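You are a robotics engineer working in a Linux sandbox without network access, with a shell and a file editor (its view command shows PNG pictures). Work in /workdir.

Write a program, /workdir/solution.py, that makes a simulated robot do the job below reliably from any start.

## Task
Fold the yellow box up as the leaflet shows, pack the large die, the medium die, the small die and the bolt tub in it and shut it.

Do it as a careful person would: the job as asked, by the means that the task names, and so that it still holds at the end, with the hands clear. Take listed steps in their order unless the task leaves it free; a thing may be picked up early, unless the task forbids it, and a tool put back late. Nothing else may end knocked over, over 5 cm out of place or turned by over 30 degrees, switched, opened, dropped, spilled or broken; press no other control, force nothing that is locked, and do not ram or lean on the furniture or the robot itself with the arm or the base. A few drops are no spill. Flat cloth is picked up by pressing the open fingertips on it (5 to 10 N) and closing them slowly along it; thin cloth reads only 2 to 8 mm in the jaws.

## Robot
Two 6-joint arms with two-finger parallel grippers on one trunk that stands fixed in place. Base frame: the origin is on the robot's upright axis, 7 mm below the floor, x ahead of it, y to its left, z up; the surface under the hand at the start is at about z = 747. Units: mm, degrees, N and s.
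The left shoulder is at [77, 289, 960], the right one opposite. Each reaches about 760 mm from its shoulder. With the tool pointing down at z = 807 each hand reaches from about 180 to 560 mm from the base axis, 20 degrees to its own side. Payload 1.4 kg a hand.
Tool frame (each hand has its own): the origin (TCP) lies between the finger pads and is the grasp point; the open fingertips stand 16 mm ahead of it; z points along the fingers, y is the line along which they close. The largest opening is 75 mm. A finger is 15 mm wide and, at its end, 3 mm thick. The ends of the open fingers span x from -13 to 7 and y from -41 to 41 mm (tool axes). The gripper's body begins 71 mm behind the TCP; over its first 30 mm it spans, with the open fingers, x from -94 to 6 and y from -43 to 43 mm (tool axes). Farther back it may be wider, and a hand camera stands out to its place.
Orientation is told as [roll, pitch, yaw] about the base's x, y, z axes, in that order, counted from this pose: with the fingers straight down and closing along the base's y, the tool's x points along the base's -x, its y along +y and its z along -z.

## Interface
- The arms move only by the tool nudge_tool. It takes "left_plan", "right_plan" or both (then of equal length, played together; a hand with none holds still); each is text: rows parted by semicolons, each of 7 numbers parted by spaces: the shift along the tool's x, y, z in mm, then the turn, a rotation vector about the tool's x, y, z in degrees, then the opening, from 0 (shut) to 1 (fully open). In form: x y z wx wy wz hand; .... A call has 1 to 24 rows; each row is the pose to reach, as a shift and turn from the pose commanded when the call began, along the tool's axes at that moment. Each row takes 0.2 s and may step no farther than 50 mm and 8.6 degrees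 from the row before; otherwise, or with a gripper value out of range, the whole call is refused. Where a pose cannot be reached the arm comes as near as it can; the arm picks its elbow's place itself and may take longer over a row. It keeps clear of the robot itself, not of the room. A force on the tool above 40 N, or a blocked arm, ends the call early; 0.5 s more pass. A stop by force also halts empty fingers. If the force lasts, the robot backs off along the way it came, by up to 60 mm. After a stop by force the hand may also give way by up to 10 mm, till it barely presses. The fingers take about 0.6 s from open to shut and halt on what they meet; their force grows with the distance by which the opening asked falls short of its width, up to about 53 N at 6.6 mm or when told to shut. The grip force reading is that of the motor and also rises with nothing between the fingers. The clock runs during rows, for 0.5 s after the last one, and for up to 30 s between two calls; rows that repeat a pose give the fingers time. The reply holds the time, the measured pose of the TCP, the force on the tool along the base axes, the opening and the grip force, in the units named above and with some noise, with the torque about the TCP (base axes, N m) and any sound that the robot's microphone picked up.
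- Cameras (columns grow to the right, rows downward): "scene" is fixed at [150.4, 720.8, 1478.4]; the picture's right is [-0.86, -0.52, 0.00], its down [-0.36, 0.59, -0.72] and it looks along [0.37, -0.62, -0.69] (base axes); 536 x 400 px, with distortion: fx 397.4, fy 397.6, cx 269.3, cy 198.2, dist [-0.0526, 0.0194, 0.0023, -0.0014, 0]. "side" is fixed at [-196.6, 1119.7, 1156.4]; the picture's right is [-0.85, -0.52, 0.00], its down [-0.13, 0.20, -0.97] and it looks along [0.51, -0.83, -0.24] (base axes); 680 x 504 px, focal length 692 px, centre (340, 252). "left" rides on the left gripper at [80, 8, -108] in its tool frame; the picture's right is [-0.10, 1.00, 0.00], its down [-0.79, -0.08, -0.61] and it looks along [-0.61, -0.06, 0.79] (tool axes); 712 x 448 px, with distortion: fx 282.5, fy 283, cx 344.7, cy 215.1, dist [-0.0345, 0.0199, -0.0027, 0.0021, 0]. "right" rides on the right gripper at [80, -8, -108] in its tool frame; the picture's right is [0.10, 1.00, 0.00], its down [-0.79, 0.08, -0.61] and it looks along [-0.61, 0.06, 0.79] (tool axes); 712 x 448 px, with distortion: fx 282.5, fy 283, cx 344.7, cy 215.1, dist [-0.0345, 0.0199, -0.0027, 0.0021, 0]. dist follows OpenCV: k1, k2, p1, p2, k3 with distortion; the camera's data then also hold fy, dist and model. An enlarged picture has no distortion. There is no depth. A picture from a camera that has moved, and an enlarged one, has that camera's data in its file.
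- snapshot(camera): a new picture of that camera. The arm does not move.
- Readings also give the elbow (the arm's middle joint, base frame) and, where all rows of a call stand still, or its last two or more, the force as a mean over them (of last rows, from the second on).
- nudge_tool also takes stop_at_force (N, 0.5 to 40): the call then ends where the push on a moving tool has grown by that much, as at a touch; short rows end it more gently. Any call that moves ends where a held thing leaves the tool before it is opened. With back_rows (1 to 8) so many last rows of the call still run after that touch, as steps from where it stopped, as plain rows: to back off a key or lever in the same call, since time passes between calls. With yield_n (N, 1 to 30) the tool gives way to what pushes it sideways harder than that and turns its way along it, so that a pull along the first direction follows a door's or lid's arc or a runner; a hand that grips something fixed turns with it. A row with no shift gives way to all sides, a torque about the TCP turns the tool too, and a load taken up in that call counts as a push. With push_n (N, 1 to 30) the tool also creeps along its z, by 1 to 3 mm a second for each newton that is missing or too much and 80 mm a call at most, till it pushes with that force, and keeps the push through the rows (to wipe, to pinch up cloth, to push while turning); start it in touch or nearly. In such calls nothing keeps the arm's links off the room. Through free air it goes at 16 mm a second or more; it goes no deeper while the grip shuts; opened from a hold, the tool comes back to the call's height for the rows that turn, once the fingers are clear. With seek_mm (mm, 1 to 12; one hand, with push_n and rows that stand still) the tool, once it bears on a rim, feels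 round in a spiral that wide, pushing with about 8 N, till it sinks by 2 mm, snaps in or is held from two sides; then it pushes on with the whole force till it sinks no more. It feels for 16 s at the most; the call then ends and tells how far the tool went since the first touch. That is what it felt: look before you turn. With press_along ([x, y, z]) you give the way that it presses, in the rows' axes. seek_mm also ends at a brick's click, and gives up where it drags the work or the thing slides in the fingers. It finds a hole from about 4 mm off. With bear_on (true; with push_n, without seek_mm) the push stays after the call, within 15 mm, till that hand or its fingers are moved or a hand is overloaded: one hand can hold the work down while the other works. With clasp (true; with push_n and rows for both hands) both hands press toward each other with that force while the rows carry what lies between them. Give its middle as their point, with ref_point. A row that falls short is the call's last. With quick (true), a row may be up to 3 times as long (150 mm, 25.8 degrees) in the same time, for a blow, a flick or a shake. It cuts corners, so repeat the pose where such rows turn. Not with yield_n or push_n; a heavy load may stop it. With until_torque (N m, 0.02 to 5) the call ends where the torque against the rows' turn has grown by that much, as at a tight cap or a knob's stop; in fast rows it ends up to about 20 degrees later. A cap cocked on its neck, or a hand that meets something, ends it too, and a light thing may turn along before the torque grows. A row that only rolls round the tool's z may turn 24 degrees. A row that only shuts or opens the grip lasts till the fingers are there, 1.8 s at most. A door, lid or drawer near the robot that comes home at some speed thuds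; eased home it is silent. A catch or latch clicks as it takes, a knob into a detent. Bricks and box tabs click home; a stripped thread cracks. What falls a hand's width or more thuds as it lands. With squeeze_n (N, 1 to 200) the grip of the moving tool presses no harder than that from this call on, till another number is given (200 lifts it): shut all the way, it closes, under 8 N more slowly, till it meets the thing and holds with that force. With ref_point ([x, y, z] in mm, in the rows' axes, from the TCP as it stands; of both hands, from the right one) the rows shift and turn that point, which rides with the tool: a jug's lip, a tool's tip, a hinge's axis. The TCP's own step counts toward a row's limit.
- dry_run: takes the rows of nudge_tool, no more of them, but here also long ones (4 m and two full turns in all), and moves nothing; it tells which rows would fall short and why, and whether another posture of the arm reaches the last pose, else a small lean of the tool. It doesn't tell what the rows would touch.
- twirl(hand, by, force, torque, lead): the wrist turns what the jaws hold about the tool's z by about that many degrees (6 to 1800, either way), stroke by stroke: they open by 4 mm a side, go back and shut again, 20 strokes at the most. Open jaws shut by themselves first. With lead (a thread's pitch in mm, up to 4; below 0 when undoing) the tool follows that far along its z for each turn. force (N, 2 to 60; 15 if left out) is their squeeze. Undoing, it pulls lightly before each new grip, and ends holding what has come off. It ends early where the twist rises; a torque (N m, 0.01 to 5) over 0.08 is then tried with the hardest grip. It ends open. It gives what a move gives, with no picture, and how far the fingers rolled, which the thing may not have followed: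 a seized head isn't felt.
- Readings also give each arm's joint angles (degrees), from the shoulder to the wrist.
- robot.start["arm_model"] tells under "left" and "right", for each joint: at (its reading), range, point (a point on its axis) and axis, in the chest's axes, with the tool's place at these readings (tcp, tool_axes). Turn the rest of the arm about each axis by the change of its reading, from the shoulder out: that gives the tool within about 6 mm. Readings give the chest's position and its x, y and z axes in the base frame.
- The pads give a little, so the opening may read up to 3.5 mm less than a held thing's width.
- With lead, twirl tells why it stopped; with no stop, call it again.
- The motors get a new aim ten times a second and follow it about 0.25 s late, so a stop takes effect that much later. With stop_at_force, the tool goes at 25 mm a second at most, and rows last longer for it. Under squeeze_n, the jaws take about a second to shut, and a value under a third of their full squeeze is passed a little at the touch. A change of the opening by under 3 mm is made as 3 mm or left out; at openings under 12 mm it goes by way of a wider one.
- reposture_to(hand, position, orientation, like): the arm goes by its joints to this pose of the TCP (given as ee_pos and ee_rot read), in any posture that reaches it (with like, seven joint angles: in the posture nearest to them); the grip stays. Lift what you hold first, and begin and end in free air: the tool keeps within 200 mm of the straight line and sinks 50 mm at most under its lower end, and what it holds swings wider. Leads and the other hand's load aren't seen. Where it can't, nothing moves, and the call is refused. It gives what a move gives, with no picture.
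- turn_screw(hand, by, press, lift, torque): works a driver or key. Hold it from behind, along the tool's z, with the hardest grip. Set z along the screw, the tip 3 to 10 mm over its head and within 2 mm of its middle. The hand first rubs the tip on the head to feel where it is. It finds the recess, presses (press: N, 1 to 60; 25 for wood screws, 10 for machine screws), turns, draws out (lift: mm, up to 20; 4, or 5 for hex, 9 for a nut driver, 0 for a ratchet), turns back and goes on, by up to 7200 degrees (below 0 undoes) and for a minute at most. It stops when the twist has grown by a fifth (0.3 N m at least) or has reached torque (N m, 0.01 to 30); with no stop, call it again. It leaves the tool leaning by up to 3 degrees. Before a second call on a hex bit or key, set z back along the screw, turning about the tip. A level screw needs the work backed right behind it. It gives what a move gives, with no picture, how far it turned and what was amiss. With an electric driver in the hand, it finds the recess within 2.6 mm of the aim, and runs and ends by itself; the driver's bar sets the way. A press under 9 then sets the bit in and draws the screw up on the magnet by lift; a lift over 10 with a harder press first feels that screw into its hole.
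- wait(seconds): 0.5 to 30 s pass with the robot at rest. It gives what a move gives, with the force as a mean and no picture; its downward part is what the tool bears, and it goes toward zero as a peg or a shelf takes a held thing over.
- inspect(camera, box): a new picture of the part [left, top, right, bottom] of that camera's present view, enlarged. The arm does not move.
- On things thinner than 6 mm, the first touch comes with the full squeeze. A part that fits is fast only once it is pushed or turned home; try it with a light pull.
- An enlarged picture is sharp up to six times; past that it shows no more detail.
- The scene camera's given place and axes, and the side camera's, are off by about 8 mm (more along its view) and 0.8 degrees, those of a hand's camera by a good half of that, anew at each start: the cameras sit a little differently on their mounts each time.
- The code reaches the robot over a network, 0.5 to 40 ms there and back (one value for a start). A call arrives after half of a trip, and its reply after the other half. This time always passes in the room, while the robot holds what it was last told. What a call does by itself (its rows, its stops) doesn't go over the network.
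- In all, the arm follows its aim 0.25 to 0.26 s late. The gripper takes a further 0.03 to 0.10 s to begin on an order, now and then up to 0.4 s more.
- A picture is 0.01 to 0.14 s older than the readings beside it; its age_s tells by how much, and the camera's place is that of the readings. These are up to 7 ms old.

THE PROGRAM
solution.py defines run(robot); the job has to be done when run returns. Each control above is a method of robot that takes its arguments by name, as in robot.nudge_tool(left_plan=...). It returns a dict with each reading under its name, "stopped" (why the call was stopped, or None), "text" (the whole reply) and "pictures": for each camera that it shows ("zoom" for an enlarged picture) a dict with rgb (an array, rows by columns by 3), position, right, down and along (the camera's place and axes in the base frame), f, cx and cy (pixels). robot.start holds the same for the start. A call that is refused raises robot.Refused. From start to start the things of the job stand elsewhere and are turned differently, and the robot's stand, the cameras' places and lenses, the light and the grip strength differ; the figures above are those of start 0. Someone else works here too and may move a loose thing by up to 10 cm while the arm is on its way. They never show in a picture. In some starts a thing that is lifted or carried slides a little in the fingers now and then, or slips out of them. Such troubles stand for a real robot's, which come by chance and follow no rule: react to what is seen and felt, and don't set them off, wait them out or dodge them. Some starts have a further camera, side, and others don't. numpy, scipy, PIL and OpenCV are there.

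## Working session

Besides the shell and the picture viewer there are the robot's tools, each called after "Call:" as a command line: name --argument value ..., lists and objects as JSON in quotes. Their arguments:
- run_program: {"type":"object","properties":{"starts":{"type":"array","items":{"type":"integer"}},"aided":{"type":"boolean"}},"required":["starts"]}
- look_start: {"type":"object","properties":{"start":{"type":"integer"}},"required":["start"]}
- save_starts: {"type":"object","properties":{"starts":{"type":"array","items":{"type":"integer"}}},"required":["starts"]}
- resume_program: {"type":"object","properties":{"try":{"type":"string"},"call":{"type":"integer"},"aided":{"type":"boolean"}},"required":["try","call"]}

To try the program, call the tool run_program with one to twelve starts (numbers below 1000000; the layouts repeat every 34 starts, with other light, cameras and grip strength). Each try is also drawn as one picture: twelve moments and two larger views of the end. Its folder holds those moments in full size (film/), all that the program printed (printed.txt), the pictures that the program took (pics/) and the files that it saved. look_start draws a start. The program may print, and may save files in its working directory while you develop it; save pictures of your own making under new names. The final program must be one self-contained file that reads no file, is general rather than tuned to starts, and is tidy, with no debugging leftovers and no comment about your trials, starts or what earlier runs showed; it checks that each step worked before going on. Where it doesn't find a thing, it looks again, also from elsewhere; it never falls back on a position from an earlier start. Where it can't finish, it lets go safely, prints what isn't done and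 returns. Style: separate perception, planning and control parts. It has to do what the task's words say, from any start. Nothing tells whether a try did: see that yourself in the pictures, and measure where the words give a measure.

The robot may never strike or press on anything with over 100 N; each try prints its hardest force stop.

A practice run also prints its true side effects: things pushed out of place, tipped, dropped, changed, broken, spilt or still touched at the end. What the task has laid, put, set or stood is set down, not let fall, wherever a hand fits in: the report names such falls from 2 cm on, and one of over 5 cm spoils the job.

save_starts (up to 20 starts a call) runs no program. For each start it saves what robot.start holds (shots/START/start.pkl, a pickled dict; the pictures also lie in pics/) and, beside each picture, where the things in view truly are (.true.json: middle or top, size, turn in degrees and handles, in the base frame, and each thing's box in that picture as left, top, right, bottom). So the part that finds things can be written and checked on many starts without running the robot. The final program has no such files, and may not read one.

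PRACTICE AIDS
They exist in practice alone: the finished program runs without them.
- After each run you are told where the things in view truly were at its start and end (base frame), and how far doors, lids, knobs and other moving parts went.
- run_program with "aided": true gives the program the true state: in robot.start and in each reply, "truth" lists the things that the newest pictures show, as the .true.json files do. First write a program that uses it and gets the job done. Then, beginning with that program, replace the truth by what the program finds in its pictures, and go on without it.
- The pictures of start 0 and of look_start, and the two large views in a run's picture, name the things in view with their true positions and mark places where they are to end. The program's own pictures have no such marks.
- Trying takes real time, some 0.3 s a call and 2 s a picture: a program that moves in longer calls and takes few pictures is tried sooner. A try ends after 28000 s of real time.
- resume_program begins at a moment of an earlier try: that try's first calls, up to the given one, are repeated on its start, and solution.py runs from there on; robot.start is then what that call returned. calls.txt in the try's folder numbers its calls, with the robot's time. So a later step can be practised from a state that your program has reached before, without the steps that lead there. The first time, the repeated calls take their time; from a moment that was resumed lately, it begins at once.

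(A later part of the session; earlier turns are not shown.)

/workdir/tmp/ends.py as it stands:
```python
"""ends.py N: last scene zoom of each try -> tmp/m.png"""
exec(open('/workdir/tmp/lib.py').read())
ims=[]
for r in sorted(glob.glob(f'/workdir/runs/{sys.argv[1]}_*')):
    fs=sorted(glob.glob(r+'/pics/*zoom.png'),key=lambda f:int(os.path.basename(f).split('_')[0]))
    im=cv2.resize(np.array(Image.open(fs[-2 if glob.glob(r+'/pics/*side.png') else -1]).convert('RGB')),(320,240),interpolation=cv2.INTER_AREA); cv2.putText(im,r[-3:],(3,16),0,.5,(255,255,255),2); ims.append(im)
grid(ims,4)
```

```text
truly, at the start (base frame, mm): yellow box middle [513.0, 164.0, 743.0], turned 16.0 degrees; large die middle [590.0, -175.0, 758.0], turned 0.0 degrees; yellow box inside top [513.0, 165.0, 744.0], turned 16.0 degrees; medium die middle [452.0, -169.0, 756.0], turned -93.0 degrees; small die middle [339.0, -41.0, 755.0], turned 27.0 degrees; bolt tub middle [511.0, -126.0, 757.0], turned 94.0 degrees; yellow box left side middle [407.0, 133.0, 743.0], turned to 0.0 degrees (shut 90.0, open 0.0); yellow box left front ear middle [434.0, 39.0, 743.0], turned to -0.0 degrees (shut 90.0, open 0.0); yellow box left back ear middle [380.0, 224.0, 743.0], turned to 0.0 degrees (shut 90.0, open 0.0); yellow box left lid wing middle [364.0, 317.0, 743.0], turned to 0.0 degrees (shut 90.0, open 0.0); yellow box inner wall middle [555.0, 19.0, 743.0], turned to 0.0 degrees (shut 90.0, open 0.0); yellow box wall top middle [547.0, 45.0, 743.0], turned to -0.0 degrees (shut 90.0, open 0.0); yellow box front wall middle [540.0, 72.0, 743.0], turned to -0.0 degrees (shut 90.0, open 0.0); yellow box back wall middle [486.0, 256.0, 743.0], turned to -0.0 degrees (shut 90.0, open 0.0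); yellow box lid middle [461.0, 342.0, 743.0], turned to -0.0 degrees (shut 90.0, open 0.0)
truly, at the end (base frame, mm): yellow box middle [356.0, 73.0, 743.0], turned -1.0 degrees; large die middle [386.0, 97.0, 761.0], turned 60.0 degrees; yellow box inside top [356.0, 75.0, 744.0], turned -1.0 degrees; medium die middle [321.0, 98.0, 759.0], turned -152.0 degrees; small die middle [318.0, 45.0, 758.0], turned 176.0 degrees; bolt tub middle [389.0, 48.0, 760.0], turned -176.0 degrees; yellow box back wall middle [357.0, 145.0, 767.0], turned to 88.1 degrees (shut 90.0, open 0.0); yellow box right back ear middle [417.0, 140.0, 767.0], turned to 90.4 degrees (shut 90.0, open 0.0); yellow box left back ear middle [297.0, 142.0, 767.0], turned to 90.0 degrees (shut 90.0, open 0.0); yellow box lid middle [356.0, 80.0, 788.0], turned to 94.7 degrees (shut 90.0, open 0.0); yellow box right lid wing middle [437.0, 77.0, 770.0], turned to 95.2 degrees (shut 90.0, open 0.0); yellow box left lid wing middle [276.0, 79.0, 770.0], turned to 95.3 degrees (shut 90.0, open 0.0); caddy middle [494.0, 683.0, 754.0], turned -90.0 degrees; yellow box right side middle [443.0, 72.0, 767.0], turned to 89.7 degrees (shut 90.0, open 0.0); yellow box left side middle [270.0, 74.0, 767.0], turned to 89.7 degrees (shut 90.0, open 0.0); yellow box wall top middle [355.0, 5.0, 791.0], turned to 91.3 degrees (shut 90.0, open 0.0)
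truly, parts that move: yellow box left side turns from 90 (shut) to 0 (open) degrees: 0 at the start, 0 to 143.3 on the way, 89.7 at the end; yellow box left front ear turns from 90 (shut) to 0 (open) degrees: -0 at the start, -17.1 to 159.2 on the way, 89.6 at the end; yellow box left back ear turns from 90 (shut) to 0 (open) degrees: 0 at the start, -17.2 to 164.7 on the way, 90 at the end; yellow box left lid wing turns from 90 (shut) to 0 (open) degrees: 0 at the start, 0 to 162 on the way, 95.3 at the end; yellow box inner wall turns from 90 (shut) to 0 (open) degrees: 0 at the start, -1.4 to 108.5 on the way, 87.8 at the end; yellow box wall top turns from 90 (shut) to 0 (open) degrees: -0 at the start, -0.3 to 98.1 on the way, 91.3 at the end; yellow box front wall turns from 90 (shut) to 0 (open) degrees: -0 at the start, -8.2 to 90.5 on the way, 89.4 at the end; yellow box back wall turns from 90 (shut) to 0 (open) degrees: -0 at the start, -1.2 to 90.7 on the way, 88.1 at the end
The box is folded, packed and shut.

start 766: the program ran to its end; ended at 1933 s after 948 calls; force stops 0; side effects: none; picture: runs/166_start766/film.png
truly, at the start (base frame, mm): yellow box middle [355.0, 148.0, 736.0], turned 47.0 degrees; large die middle [649.0, 32.0, 751.0], turned -70.0 degrees; yellow box inside top [353.0, 150.0, 738.0], turned 47.0 degrees; medium die middle [337.0, -116.0, 750.0], turned -81.0 degrees; small die middle [467.0, -157.0, 749.0], turned 137.0 degrees; bolt tub middle [489.0, -19.0, 750.0], turned 4.0 degrees; yellow box left front ear middle [351.0, 1.0, 736.0], turned to -0.0 degrees (shut 90.0, open 0.0); yellow box left side middle [279.0, 67.0, 736.0], turned to 0.0 degrees (shut 90.0, open 0.0); yellow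 box back wall middle [284.0, 214.0, 736.0], turned to -0.0 degrees (shut 90.0, open 0.0); yellow box left back ear middle [210.0, 132.0, 736.0], turned to 0.0 degrees (shut 90.0, open 0.0); yellow box inner wall middle [465.0, 47.0, 736.0], turned to 0.0 degrees (shut 90.0, open 0.0); yellow box wall top middle [445.0, 65.0, 736.0], turned to -0.0 degrees (shut 90.0, open 0.0); yellow box front wall middle [425.0, 83.0, 736.0], turned to -0.0 degrees (shut 90.0, open 0.0); yellow box lid middle [218.0, 275.0, 736.0], turned to -0.0 degrees (shut 90.0, open 0.0); yellow box right back ear middle [360.0, 294.0, 736.0], turned to 0.0 degrees (shut 90.0, open 0.0); yellow box right side middle [430.0, 230.0, 736.0], turned to 0.0 degrees (shut 90.0, open 0.0)
truly, at the end (base frame, mm): yellow box middle [353.0, -36.0, 736.0], turned 9.0 degrees; large die middle [381.0, -2.0, 754.0], turned -59.0 degrees; yellow box inside top [353.0, -35.0, 738.0], turned 9.0 degrees; medium die middle [311.0, -16.0, 753.0], turned -140.0 degrees; small die middle [391.0, -55.0, 752.0], turned -133.0 degrees; bolt tub middle [319.0, -68.0, 753.0], turned 113.0 degrees; die box leaflet middle [511.0, 359.0, 868.0], turned -51.0 degrees; yellow box left front ear middle [307.0, -113.0, 761.0], turned to 89.6 degrees (shut 90.0, open 0.0); caddy middle [-14.0, 561.0, 748.0], turned -51.0 degrees; yellow box wall top middle [364.0, -104.0, 785.0], turned to 89.7 degrees (shut 90.0, open 0.0); yellow box front wall middle [364.0, -107.0, 761.0], turned to 89.4 degrees (shut 90.0, open 0.0); yellow box inner wall middle [363.0, -100.0, 761.0], turned to 89.5 degrees (shut 90.0, open 0.0); yellow box lid flap middle [363.0, -96.0, 758.0], turned to 84.5 degrees (shut 90.0, open 0.0); yellow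 box left side middle [267.0, -50.0, 761.0], turned to 89.7 degrees (shut 90.0, open 0.0); yellow box left lid wing middle [273.0, -45.0, 763.0], turned to 94.9 degrees (shut 90.0, open 0.0); yellow box right front ear middle [421.0, -95.0, 761.0], turned to 89.6 degrees (shut 90.0, open 0.0)
truly, parts that move: yellow box left front ear turns from 90 (shut) to 0 (open) degrees: -0 at the start, -27.9 to 159.4 on the way, 89.6 at the end; yellow box left side turns from 90 (shut) to 0 (open) degrees: 0 at the start, 0 to 147.7 on the way, 89.7 at the end; yellow box back wall turns from 90 (shut) to 0 (open) degrees: -0 at the start, -2.7 to 90.6 on the way, 87.6 at the end; yellow box left back ear turns from 90 (shut) to 0 (open) degrees: 0 at the start, -27.9 to 165.5 on the way, 90.3 at the end; yellow box inner wall turns from 90 (shut) to 0 (open) degrees: 0 at the start, 0 to 107.8 on the way, 89.5 at the end; yellow box wall top turns from 90 (shut) to 0 (open) degrees: -0 at the start, -0.3 to 97.2 on the way, 89.7 at the end; yellow box front wall turns from 90 (shut) to 0 (open) degrees: -0 at the start, -7.4 to 90.6 on the way, 89.4 at the end; yellow box lid turns from 90 (shut) to 0 (open) degrees: -0 at the start, -0.8 to 95.2 on the way, 95.2 at the end
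Trying again: the large die is not where it was
The box is folded, packed and shut.

start 767: the program ran to its end; ended at 1522 s after 771 calls; force stops 0; side effects: none; picture: runs/166_start767/film.png
truly, at the start (base frame, mm): yellow box middle [346.0, 90.0, 741.0], turned -26.0 degrees; large die middle [528.0, -75.0, 756.0], turned 169.0 degrees; yellow box inside top [347.0, 91.0, 743.0], turned -26.0 degrees; medium die middle [586.0, -178.0, 755.0], turned 150.0 degrees; small die middle [285.0, -173.0, 754.0], turned 121.0 degrees; bolt tub middle [363.0, -146.0, 755.0], turned -75.0 degrees; yellow box left side middle [247.0, 139.0, 741.0], turned to 0.0 degrees (shut 90.0, open 0.0); yellow box left front ear middle [204.0, 51.0, 741.0], turned to -0.0 degrees (shut 90.0, open 0.0); yellow box front wall middle [304.0, 4.0, 741.0], turned to -0.0 degrees (shut 90.0, open 0.0); yellow box wall top middle [292.0, -21.0, 741.0], turned to -0.0 degrees (shut 90.0, open 0.0); yellow box inner wall middle [280.0, -45.0, 741.0], turned to 0.0 degrees (shut 90.0, open 0.0); yellow box left back ear middle [290.0, 224.0, 741.0], turned to 0.0 degrees (shut 90.0, open 0.0); yellow box back wall middle [389.0, 175.0, 741.0], turned to -0.0 degrees (shut 90.0, open 0.0); yellow box right front ear middle [402.0, -47.0, 741.0], turned to -0.0 degrees (shut 90.0, open 0.0); yellow box right side middle [446.0, 40.0, 741.0], turned to 0.0 degrees (shut 90.0, open 0.0); yellow box right back ear middle [488.0, 126.0, 741.0], turned to 0.0 degrees (shut 90.0, open 0.0)
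truly, at the end (base frame, mm): yellow box middle [373.0, 32.0, 741.0], turned 8.0 degrees; large die middle [333.0, 52.0, 759.0], turned 13.0 degrees; yellow box inside top [373.0, 33.0, 743.0], turned 8.0 degrees; medium die middle [402.0, 62.0, 758.0], turned -129.0 degrees; small die middle [410.0, 14.0, 757.0], turned 172.0 degrees; bolt tub middle [339.0, 1.0, 758.0], turned 24.0 degrees; caddy middle [345.0, 650.0, 753.0], turned -85.0 degrees; yellow box left back ear middle [305.0, 91.0, 766.0], turned to 90.6 degrees (shut 90.0, open 0.0); yellow box back wall middle [363.0, 103.0, 766.0], turned to 88.0 degrees (shut 90.0, open 0.0); yellow box right back ear middle [423.0, 108.0, 766.0], turned to 89.4 degrees (shut 90.0, open 0.0); yellow box left front ear middle [326.0, -44.0, 766.0], turned to 89.6 degrees (shut 90.0, open 0.0); yellow box lid middle [372.0, 38.0, 786.0], turned to 94.8 degrees (shut 90.0, open 0.0); yellow box left lid wing middle [293.0, 25.0, 768.0], turned to 96.7 degrees (shut 90.0, open 0.0); yellow box wall top middle [383.0, -36.0, 790.0], turned to 89.9 degrees (shut 90.0, open 0.0); yellow box left side middle [287.0, 20.0, 766.0], turned to 89.7 degrees (shut 90.0, open 0.0); yellow box front wall middle [383.0, -39.0, 766.0], turned to 89.4 degrees (shut 90.0, open 0.0)
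truly, parts that move: yellow box left side turns from 90 (shut) to 0 (open) degrees: 0 at the start, 0 to 143.8 on the way, 89.7 at the end; yellow box left front ear turns from 90 (shut) to 0 (open) degrees: -0 at the start, -19.7 to 159.1 on the way, 89.6 at the end; yellow box front wall turns from 90 (shut) to 0 (open) degrees: -0 at the start, -3.2 to 90.6 on the way, 89.4 at the end; yellow box wall top turns from 90 (shut) to 0 (open) degrees: -0 at the start, -0.3 to 97 on the way, 89.9 at the end; yellow box inner wall turns from 90 (shut) to 0 (open) degrees: 0 at the start, 0 to 108.6 on the way, 89.3 at the end; yellow box left back ear turns from 90 (shut) to 0 (open) degrees: 0 at the start, -19.7 to 164.2 on the way, 90.6 at the end; yellow box back wall turns from 90 (shut) to 0 (open) degrees: -0 at the start, -6.5 to 90.7 on the way, 88 at the end; yellow box right front ear turns from 90 (shut) to 0 (open) degrees: -0 at the start, -19.5 to 159.2 on the way, 89.6 at the end
The box is folded, packed and shut.

start 768: the program ran to its end; ended at 2048 s after 960 calls; force stops 0; side effects: none; picture: runs/166_start768/film.png
truly, at the start (base frame, mm): yellow box middle [357.0, 158.0, 735.0], turned -16.0 degrees; large die middle [363.0, -123.0, 750.0], turned -95.0 degrees; yellow box inside top [357.0, 160.0, 736.0], turned -16.0 degrees; medium die middle [338.0, -231.0, 748.0], turned 106.0 degrees; small die middle [283.0, -161.0, 747.0], turned 70.0 degrees; bolt tub middle [446.0, -291.0, 749.0], turned 66.0 degrees; yellow box front wall middle [331.0, 66.0, 735.0], turned to -0.0 degrees (shut 90.0, open 0.0); yellow box wall top middle [323.0, 40.0, 735.0], turned to 0.0 degrees (shut 90.0, open 0.0); yellow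 box inner wall middle [316.0, 14.0, 735.0], turned to 0.0 degrees (shut 90.0, open 0.0); yellow box left front ear middle [224.0, 94.0, 735.0], turned to -0.0 degrees (shut 90.0, open 0.0); yellow box left side middle [250.0, 188.0, 735.0], turned to -0.0 degrees (shut 90.0, open 0.0); yellow box right front ear middle [437.0, 34.0, 735.0], turned to -0.0 degrees (shut 90.0, open 0.0); yellow box right side middle [463.0, 128.0, 735.0], turned to 0.0 degrees (shut 90.0, open 0.0); yellow box back wall middle [383.0, 250.0, 735.0], turned to -0.0 degrees (shut 90.0, open 0.0); yellow box left back ear middle [276.0, 280.0, 735.0], turned to 0.0 degrees (shut 90.0, open 0.0); yellow box right back ear middle [489.0, 220.0, 735.0], turned to 0.0 degrees (shut 90.0, open 0.0)
truly, at the end (base frame, mm): yellow box middle [355.0, 62.0, 735.0], turned 11.0 degrees; large die middle [311.0, 81.0, 753.0], turned -147.0 degrees; yellow box inside top [355.0, 64.0, 736.0], turned 11.0 degrees; medium die middle [393.0, 47.0, 751.0], turned -123.0 degrees; small die middle [384.0, 94.0, 750.0], turned 90.0 degrees; bolt tub middle [322.0, 29.0, 752.0], turned 145.0 degrees; caddy middle [433.0, 625.0, 746.0], turned -100.0 degrees; yellow box right back ear middle [401.0, 141.0, 759.0], turned to 89.4 degrees (shut 90.0, open 0.0); yellow box back wall middle [341.0, 134.0, 759.0], turned to 87.6 degrees (shut 90.0, open 0.0); yellow box left back ear middle [284.0, 118.0, 759.0], turned to 90.8 degrees (shut 90.0, open 0.0); yellow box right lid wing middle [433.0, 82.0, 762.0], turned to 96.4 degrees (shut 90.0, open 0.0); yellow box lid middle [354.0, 69.0, 780.0], turned to 94.7 degrees (shut 90.0, open 0.0); yellow box right side middle [440.0, 79.0, 759.0], turned to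 89.7 degrees (shut 90.0, open 0.0); yellow box left lid wing middle [276.0, 52.0, 762.0], turned to 96.6 degrees (shut 90.0, open 0.0); yellow box left side middle [270.0, 46.0, 759.0], turned to 89.7 degrees (shut 90.0, open 0.0); yellow box left front ear middle [311.0, -16.0, 759.0], turned to 89.6 degrees (shut 90.0, open 0.0)
truly, parts that move: yellow box front wall turns from 90 (shut) to 0 (open) degrees: -0 at the start, -2.4 to 90.6 on the way, 89.4 at the end; yellow box wall top turns from 90 (shut) to 0 (open) degrees: 0 at the start, -0.1 to 97.9 on the way, 90.2 at the end; yellow box inner wall turns from 90 (shut) to 0 (open) degrees: 0 at the start, -1.4 to 107.9 on the way, 88.9 at the end; yellow box left front ear turns from 90 (shut) to 0 (open) degrees: -0 at the start, -14.4 to 159.7 on the way, 89.6 at the end; yellow box left side turns from 90 (shut) to 0 (open) degrees: -0 at the start, -0 to 142.8 on the way, 89.7 at the end; yellow box right front ear turns from 90 (shut) to 0 (open) degrees: -0 at the start, -19.2 to 145.5 on the way, 89.6 at the end; yellow box right side turns from 90 (shut) to 0 (open) degrees: 0 at the start, 0 to 145.4 on the way, 89.7 at the end; yellow box back wall turns from 90 (shut) to 0 (open) degrees: -0 at the start, -1.1 to 90.7 on the way, 87.6 at the end
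Trying again: left hand out of reach, approached as far as the arm can row 10 (row 10: the arm would meet the robot's body; short by 12.0 mm and 3.0 degrees)
The box is folded, packed and shut.

start 769: the program ran to its end; ended at 1762 s after 880 calls; force stops 0; side effects: none; picture: runs/166_start769/film.png
truly, at the start (base frame, mm): yellow box middle [431.0, 101.0, 747.0], turned 10.0 degrees; large die middle [468.0, -178.0, 762.0], turned -132.0 degrees; yellow box inside top [431.0, 102.0, 748.0], turned 10.0 degrees; medium die middle [274.0, -77.0, 760.0], turned 166.0 degrees; small die middle [359.0, -219.0, 759.0], turned 170.0 degrees; bolt tub middle [445.0, -95.0, 761.0], turned 6.0 degrees; yellow box left side middle [322.0, 82.0, 747.0], turned to 0.0 degrees (shut 90.0, open 0.0); yellow box left back ear middle [306.0, 176.0, 747.0], turned to 0.0 degrees (shut 90.0, open 0.0); yellow box left front ear middle [339.0, -14.0, 747.0], turned to -0.0 degrees (shut 90.0, open 0.0); yellow box back wall middle [415.0, 195.0, 747.0], turned to -0.0 degrees (shut 90.0, open 0.0); yellow box left lid wing middle [300.0, 270.0, 747.0], turned to 0.0 degrees (shut 90.0, open 0.0); yellow box front wall middle [448.0, 6.0, 747.0], turned to -0.0 degrees (shut 90.0, open 0.0); yellow box wall top middle [452.0, -21.0, 747.0], turned to -0.0 degrees (shut 90.0, open 0.0); yellow box lid middle [399.0, 284.0, 747.0], turned to -0.0 degrees (shut 90.0, open 0.0); yellow box inner wall middle [457.0, -47.0, 747.0], turned to 0.0 degrees (shut 90.0, open 0.0); yellow box right side middle [540.0, 120.0, 747.0], turned to 0.0 degrees (shut 90.0, open 0.0)
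truly, at the end (base frame, mm): yellow box middle [397.0, 22.0, 747.0], turned 31.0 degrees; large die middle [412.0, 67.0, 765.0], turned 168.0 degrees; yellow box inside top [396.0, 24.0, 748.0], turned 31.0 degrees; medium die middle [350.0, 25.0, 763.0], turned 99.0 degrees; small die middle [438.0, 23.0, 762.0], turned -71.0 degrees; bolt tub middle [376.0, -17.0, 764.0], turned 127.0 degrees; caddy middle [486.0, 637.0, 758.0], turned -95.0 degrees; yellow box left front ear middle [383.0, -66.0, 771.0], turned to 89.6 degrees (shut 90.0, open 0.0); yellow box wall top middle [432.0, -37.0, 795.0], turned to 90.7 degrees (shut 90.0, open 0.0); yellow box left side middle [323.0, -22.0, 771.0], turned to 89.7 degrees (shut 90.0, open 0.0); yellow box left lid wing middle [326.0, -14.0, 774.0], turned to 96.7 degrees (shut 90.0, open 0.0); yellow box front wall middle [434.0, -39.0, 771.0], turned to 89.4 degrees (shut 90.0, open 0.0); yellow box inner wall middle [430.0, -33.0, 771.0], turned to 88.5 degrees (shut 90.0, open 0.0); yellow box lid flap middle [428.0, -29.0, 769.0], turned to 84.5 degrees (shut 90.0, open 0.0)
truly, parts that move: yellow box left side turns from 90 (shut) to 0 (open) degrees: 0 at the start, 0 to 143.7 on the way, 89.7 at the end; yellow box left back ear turns from 90 (shut) to 0 (open) degrees: 0 at the start, -15.8 to 164.5 on the way, 89.7 at the end; yellow box left front ear turns from 90 (shut) to 0 (open) degrees: -0 at the start, -15.7 to 159.3 on the way, 89.6 at the end; yellow box back wall turns from 90 (shut) to 0 (open) degrees: -0 at the start, -3.2 to 90.6 on the way, 87.6 at the end; yellow box left lid wing turns from 90 (shut) to 0 (open) degrees: 0 at the start, 0 to 166.2 on the way, 96.7 at the end; yellow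 box front wall turns from 90 (shut) to 0 (open) degrees: -0 at the start, -6.4 to 90.5 on the way, 89.4 at the end; yellow box wall top turns from 90 (shut) to 0 (open) degrees: -0 at the start, -0.3 to 97.8 on the way, 90.7 at the end; yellow box lid turns from 90 (shut) to 0 (open) degrees: -0 at the start, -1 to 95.2 on the way, 95.2 at the end
The box is folded, packed and shut.

start 770: the program ran to its end; ended at 1710 s after 839 calls; force stops 0; side effects: none; picture: runs/166_start770/film.png
truly, at the start (base frame, mm): yellow box middle [458.0, 153.0, 739.0], turned 13.0 degrees; large die middle [408.0, -153.0, 754.0], turned -39.0 degrees; yellow box inside top [458.0, 155.0, 741.0], turned 13.0 degrees; medium die middle [317.0, -71.0, 753.0], turned -149.0 degrees; small die middle [611.0, -111.0, 752.0], turned 111.0 degrees; bolt tub middle [477.0, -81.0, 753.0], turned -51.0 degrees; yellow box left side middle [350.0, 127.0, 739.0], turned to 0.0 degrees (shut 90.0, open 0.0); yellow box left front ear middle [373.0, 33.0, 739.0], turned to -0.0 degrees (shut 90.0, open 0.0); yellow box left back ear middle [329.0, 220.0, 739.0], turned to 0.0 degrees (shut 90.0, open 0.0); yellow box front wall middle [480.0, 60.0, 739.0], turned to -0.0 degrees (shut 90.0, open 0.0); yellow box wall top middle [486.0, 33.0, 739.0], turned to -0.0 degrees (shut 90.0, open 0.0); yellow box inner wall middle [493.0, 7.0, 739.0], turned to 0.0 degrees (shut 90.0, open 0.0); yellow box back wall middle [436.0, 246.0, 739.0], turned to -0.0 degrees (shut 90.0, open 0.0); yellow box left lid wing middle [317.0, 314.0, 739.0], turned to 0.0 degrees (shut 90.0, open 0.0); yellow box lid middle [415.0, 334.0, 739.0], turned to -0.0 degrees (shut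 90.0, open 0.0); yellow box right side middle [566.0, 178.0, 739.0], turned to 0.0 degrees (shut 90.0, open 0.0)
truly, at the end (base frame, mm): yellow box middle [353.0, 54.0, 739.0], turned 0.0 degrees; large die middle [315.0, 82.0, 757.0], turned -89.0 degrees; yellow box inside top [353.0, 56.0, 741.0], turned 0.0 degrees; medium die middle [389.0, 29.0, 756.0], turned 51.0 degrees; bolt tub middle [316.0, 25.0, 756.0], turned 39.0 degrees; caddy middle [384.0, 690.0, 751.0], turned -84.0 degrees; yellow box wall top middle [353.0, -14.0, 787.0], turned to 91.2 degrees (shut 90.0, open 0.0); yellow box front wall middle [353.0, -18.0, 763.0], turned to 89.4 degrees (shut 90.0, open 0.0); yellow box right front ear middle [411.0, -14.0, 763.0], turned to 89.6 degrees (shut 90.0, open 0.0); yellow box inner wall middle [353.0, -10.0, 764.0], turned to 88.0 degrees (shut 90.0, open 0.0); yellow box left front ear middle [296.0, -14.0, 763.0], turned to 89.6 degrees (shut 90.0, open 0.0); yellow box lid flap middle [353.0, -6.0, 762.0], turned to 85.1 degrees (shut 90.0, open 0.0)
truly, parts that move: yellow box left side turns from 90 (shut) to 0 (open) degrees: 0 at the start, 0 to 144.5 on the way, 89.7 at the end; yellow box left front ear turns from 90 (shut) to 0 (open) degrees: -0 at the start, -21.1 to 160 on the way, 89.6 at the end; yellow box left back ear turns from 90 (shut) to 0 (open) degrees: 0 at the start, -21.1 to 163.9 on the way, 90.7 at the end; yellow box front wall turns from 90 (shut) to 0 (open) degrees: -0 at the start, -7.4 to 90.7 on the way, 89.4 at the end; yellow box wall top turns from 90 (shut) to 0 (open) degrees: -0 at the start, -0.3 to 97.7 on the way, 91.2 at the end; yellow box inner wall turns from 90 (shut) to 0 (open) degrees: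 0 at the start, 0 to 106.6 on the way, 88 at the end; yellow box back wall turns from 90 (shut) to 0 (open) degrees: -0 at the start, -1.5 to 90.7 on the way, 87.9 at the end; yellow box left lid wing turns from 90 (shut) to 0 (open) degrees: 0 at the start, 0 to 164.3 on the way, 96.7 at the end
The box is folded, packed and shut.
```

```bash
cd /workdir && cmp solution.py tmp/final_166.py && echo same && wc -l solution.py && python tmp/ends.py 166 && ls runs | tail -14
```

```text
same
2698 solution.py
165_start1053
165_start725
166_start759
166_start760
166_start761
166_start762
166_start763
166_start764
166_start765
166_start766
166_start767
166_start768
166_start769
166_start770
```

View /workdir/tmp/m.png

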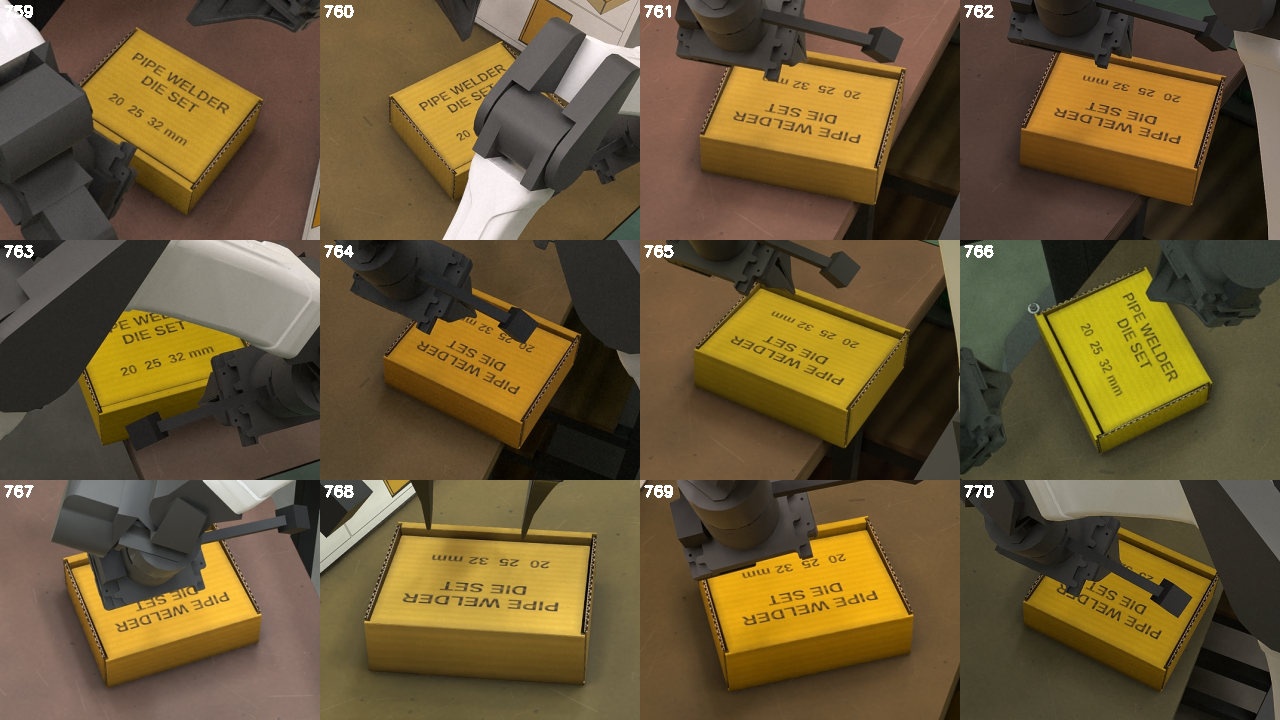

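```bash
cd /workdir && cat runs/166_start770/printed.txt | tail -30; ls runs/166_start770/pics | tail -60; cat tmp/pv.py
```

```text
The box is folded, packed and shut.
799_zoom.json
799_zoom.png
803_right.json
803_right.png
815_right.json
815_right.png
816_right.json
816_right.png
817_zoom.json
817_zoom.png
818_zoom.json
818_zoom.png
822_right.json
822_right.png
837_right.json
837_right.png
838_right.json
838_right.png
839_zoom.json
839_zoom.png
840_zoom.json
840_zoom.png
845_right.json
845_right.png
862_right.json
862_right.png
863_right.json
863_right.png
864_zoom.json
864_zoom.png
865_zoom.json
865_zoom.png
867_zoom.json
867_zoom.png
868_zoom.json
868_zoom.png
871_right.json
871_right.png
873_right.json
873_right.png
874_right.json
874_right.png
875_zoom.json
875_zoom.png
876_zoom.json
876_zoom.png
885_right.json
885_right.png
886_zoom.json
886_zoom.png
887_zoom.json
887_zoom.png
896_left.json
896_left.png
897_right.json
897_right.png
898_zoom.json
898_zoom.png
899_zoom.json
899_zoom.png
"""pv.py RUN from to width cols [filter]"""
exec(open('/workdir/tmp/lib.py').read())
r,a,b,w,c=sys.argv[1],*map(int,sys.argv[2:6]); ims=[]
for f in sorted(glob.glob(f'/workdir/runs/{r}/pics/*.png'),key=lambda f:int(os.path.basename(f).split('_')[0])):
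    n=os.path.basename(f)[:-4]
    if a<=int(n.split('_')[0])<=b and (len(sys.argv)<7 or any(x in n for x in sys.argv[6].split(','))):
        im=np.array(Image.open(f).convert('RGB')); im=cv2.resize(im,(w,w*3//4 if 'zoom' in n else w*im.shape[0]//im.shape[1]),interpolation=cv2.INTER_AREA); cv2.putText(im,n,(3,16),0,.5,(255,255,255),2); ims.append(im)
grid(ims,c)
```

```bash
cd /workdir && ls runs/166_start770/pics/*.png | xargs -n1 basename | sort -n | tr '\n' ' ' | tail -c 2500; python tmp/pv.py 166_start770 600 803 300 5 right,left
```

```text
8_zoom.png 201_left.png 202_zoom.png 203_zoom.png 213_left.png 214_zoom.png 215_zoom.png 227_left.png 228_zoom.png 229_zoom.png 240_left.png 241_zoom.png 242_zoom.png 245_left.png 249_right.png 250_zoom.png 251_zoom.png 258_zoom.png 259_zoom.png 270_left.png 271_zoom.png 272_zoom.png 279_zoom.png 280_zoom.png 290_left.png 291_zoom.png 292_zoom.png 298_zoom.png 299_zoom.png 308_left.png 309_zoom.png 310_zoom.png 314_zoom.png 315_zoom.png 317_right.png 319_right.png 324_left.png 325_zoom.png 326_zoom.png 336_left.png 337_zoom.png 338_zoom.png 345_zoom.png 346_zoom.png 356_left.png 357_zoom.png 358_zoom.png 365_zoom.png 366_zoom.png 376_left.png 377_zoom.png 378_zoom.png 388_zoom.png 389_zoom.png 401_left.png 402_zoom.png 403_zoom.png 409_left.png 414_right.png 415_zoom.png 416_zoom.png 422_zoom.png 423_zoom.png 432_right.png 433_zoom.png 434_zoom.png 441_zoom.png 442_zoom.png 450_right.png 451_zoom.png 452_zoom.png 457_left.png 461_right.png 462_zoom.png 463_zoom.png 466_zoom.png 467_zoom.png 469_right.png 472_right.png 475_left.png 476_zoom.png 477_zoom.png 486_left.png 487_zoom.png 488_zoom.png 494_zoom.png 495_zoom.png 530_right.png 531_zoom.png 532_zoom.png 553_left.png 554_zoom.png 555_zoom.png 566_left.png 567_zoom.png 568_zoom.png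 591_left.png 592_zoom.png 593_zoom.png 604_left.png 605_zoom.png 606_zoom.png 615_left.png 616_zoom.png 617_zoom.png 626_left.png 627_zoom.png 628_zoom.png 638_left.png 639_zoom.png 640_zoom.png 651_left.png 652_zoom.png 653_zoom.png 670_left.png 671_zoom.png 672_zoom.png 680_left.png 681_zoom.png 682_zoom.png 684_left.png 688_right.png 689_zoom.png 690_zoom.png 695_zoom.png 696_zoom.png 704_left.png 705_zoom.png 706_zoom.png 710_zoom.png 711_zoom.png 713_right.png 715_right.png 719_left.png 720_zoom.png 721_zoom.png 732_left.png 733_zoom.png 734_zoom.png 741_zoom.png 742_zoom.png 747_left.png 748_zoom.png 749_zoom.png 751_zoom.png 752_zoom.png 755_zoom.png 756_zoom.png 758_right.png 760_right.png 765_left.png 766_zoom.png 767_zoom.png 776_left.png 777_zoom.png 778_zoom.png 783_right.png 796_right.png 797_right.png 798_zoom.png 799_zoom.png 803_right.png 815_right.png 816_right.png 817_zoom.png 818_zoom.png 822_right.png 837_right.png 838_right.png 839_zoom.png 840_zoom.png 845_right.png 862_right.png 863_right.png 864_zoom.png 865_zoom.png 867_zoom.png 868_zoom.png 871_right.png 873_right.png 874_right.png 875_zoom.png 876_zoom.png 885_right.png 886_zoom.png 887_zoom.png 896_left.png 897_right.png 898_zoom.png 899_zoom.png 
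```

View /workdir/tmp/m.png

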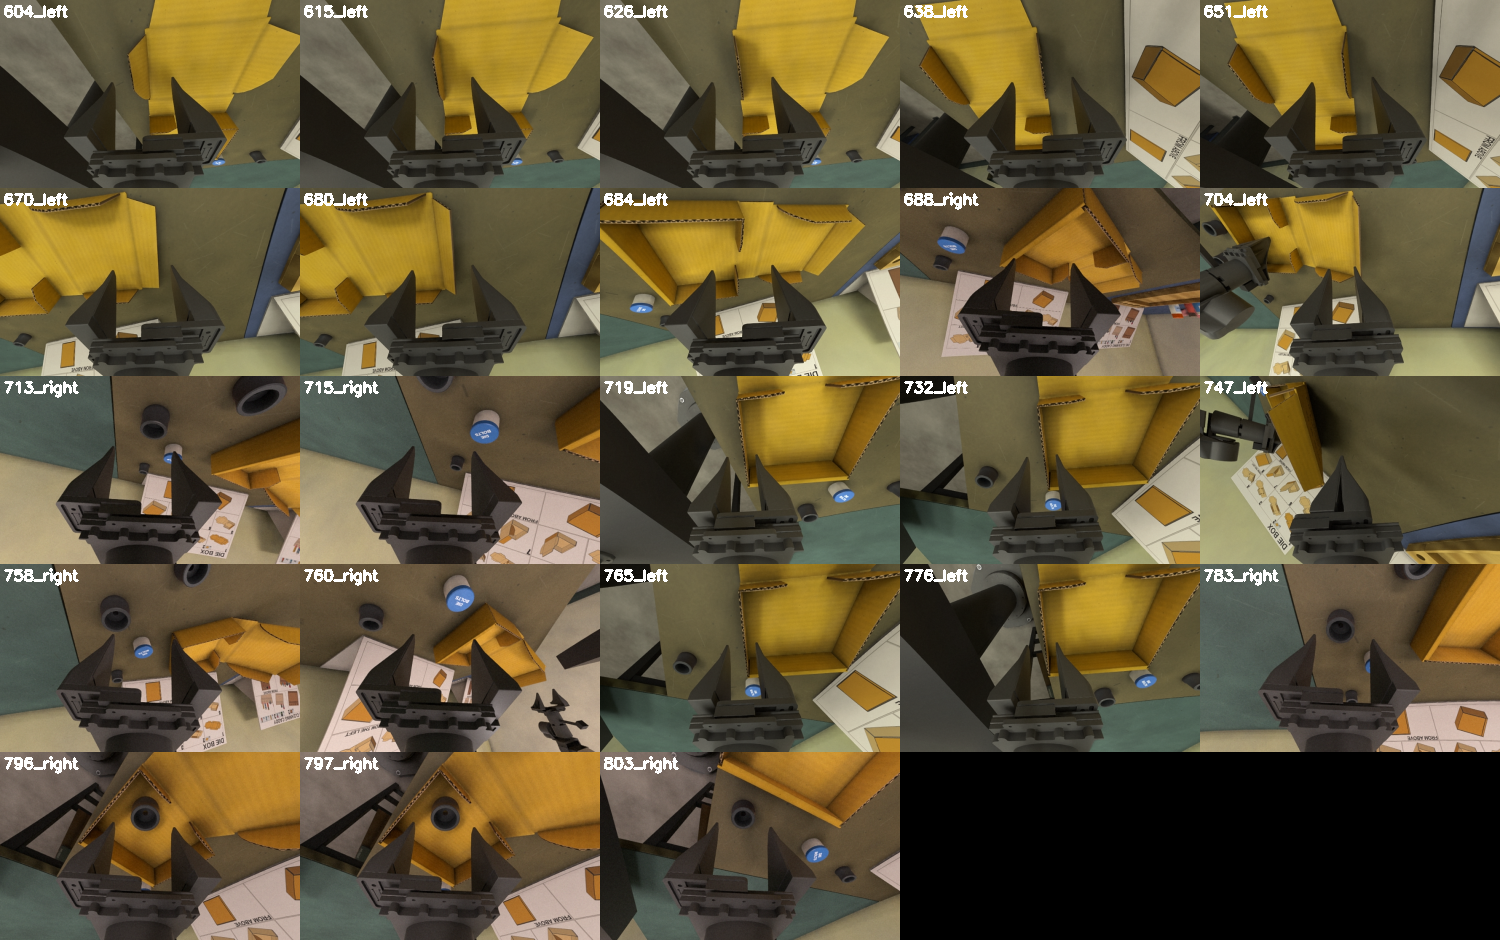

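```bash
cd /workdir && python tmp/pv.py 166_start770 837 876 400 4
```

```text
(no output)
```

View /workdir/tmp/m.png

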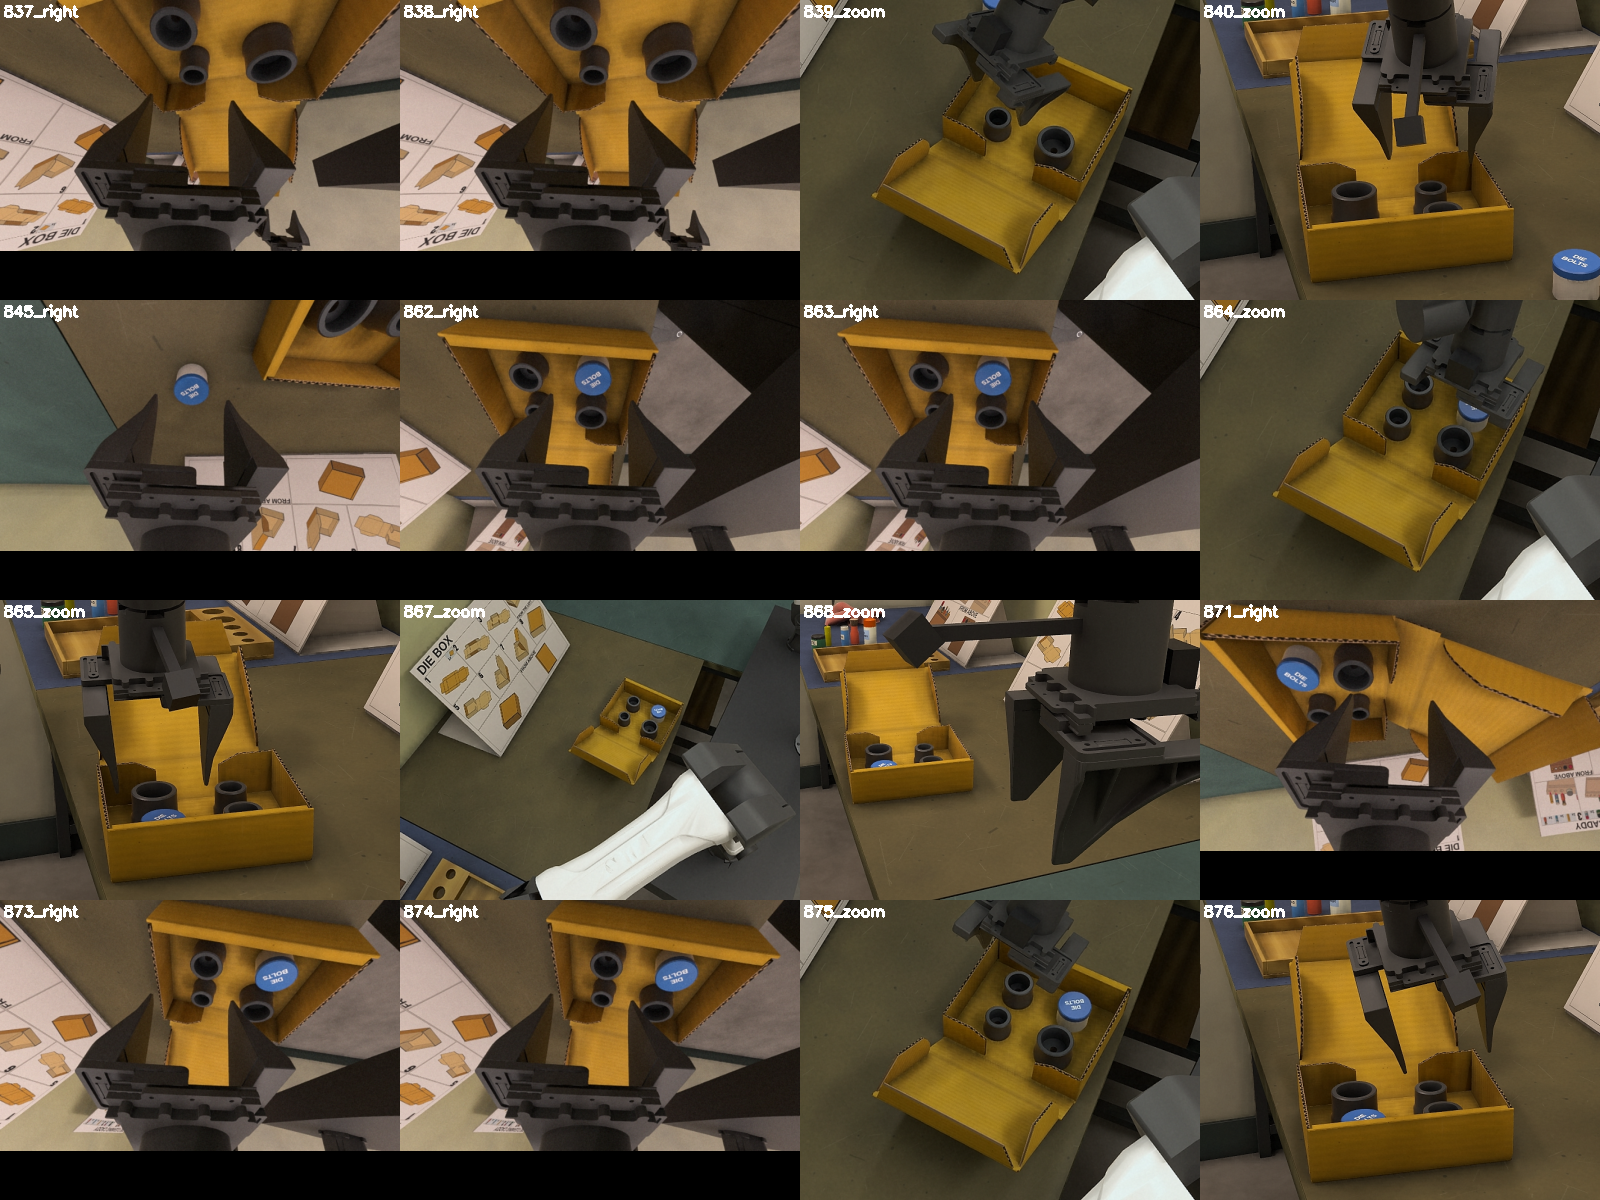

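```bash
cd /workdir && python -m py_compile solution.py && grep -nE "^(import|from) " solution.py; grep -nE "\bopen\(|pickle|np\.load|np\.save|imwrite|imread|truth|DEV|TODO" solution.py | head; grep -n "^def run" solution.py
```

```text
6:import re
7:from contextlib import suppress
8:from copy import copy
9:from functools import cache, partial
10:from itertools import product
12:import cv2
13:import numpy as np
14:from scipy.ndimage import distance_transform_edt
15:from scipy.optimize import linear_sum_assignment
16:from scipy.spatial import cKDTree
17:from scipy.spatial.transform import Rotation
2684:def run(robot):
```

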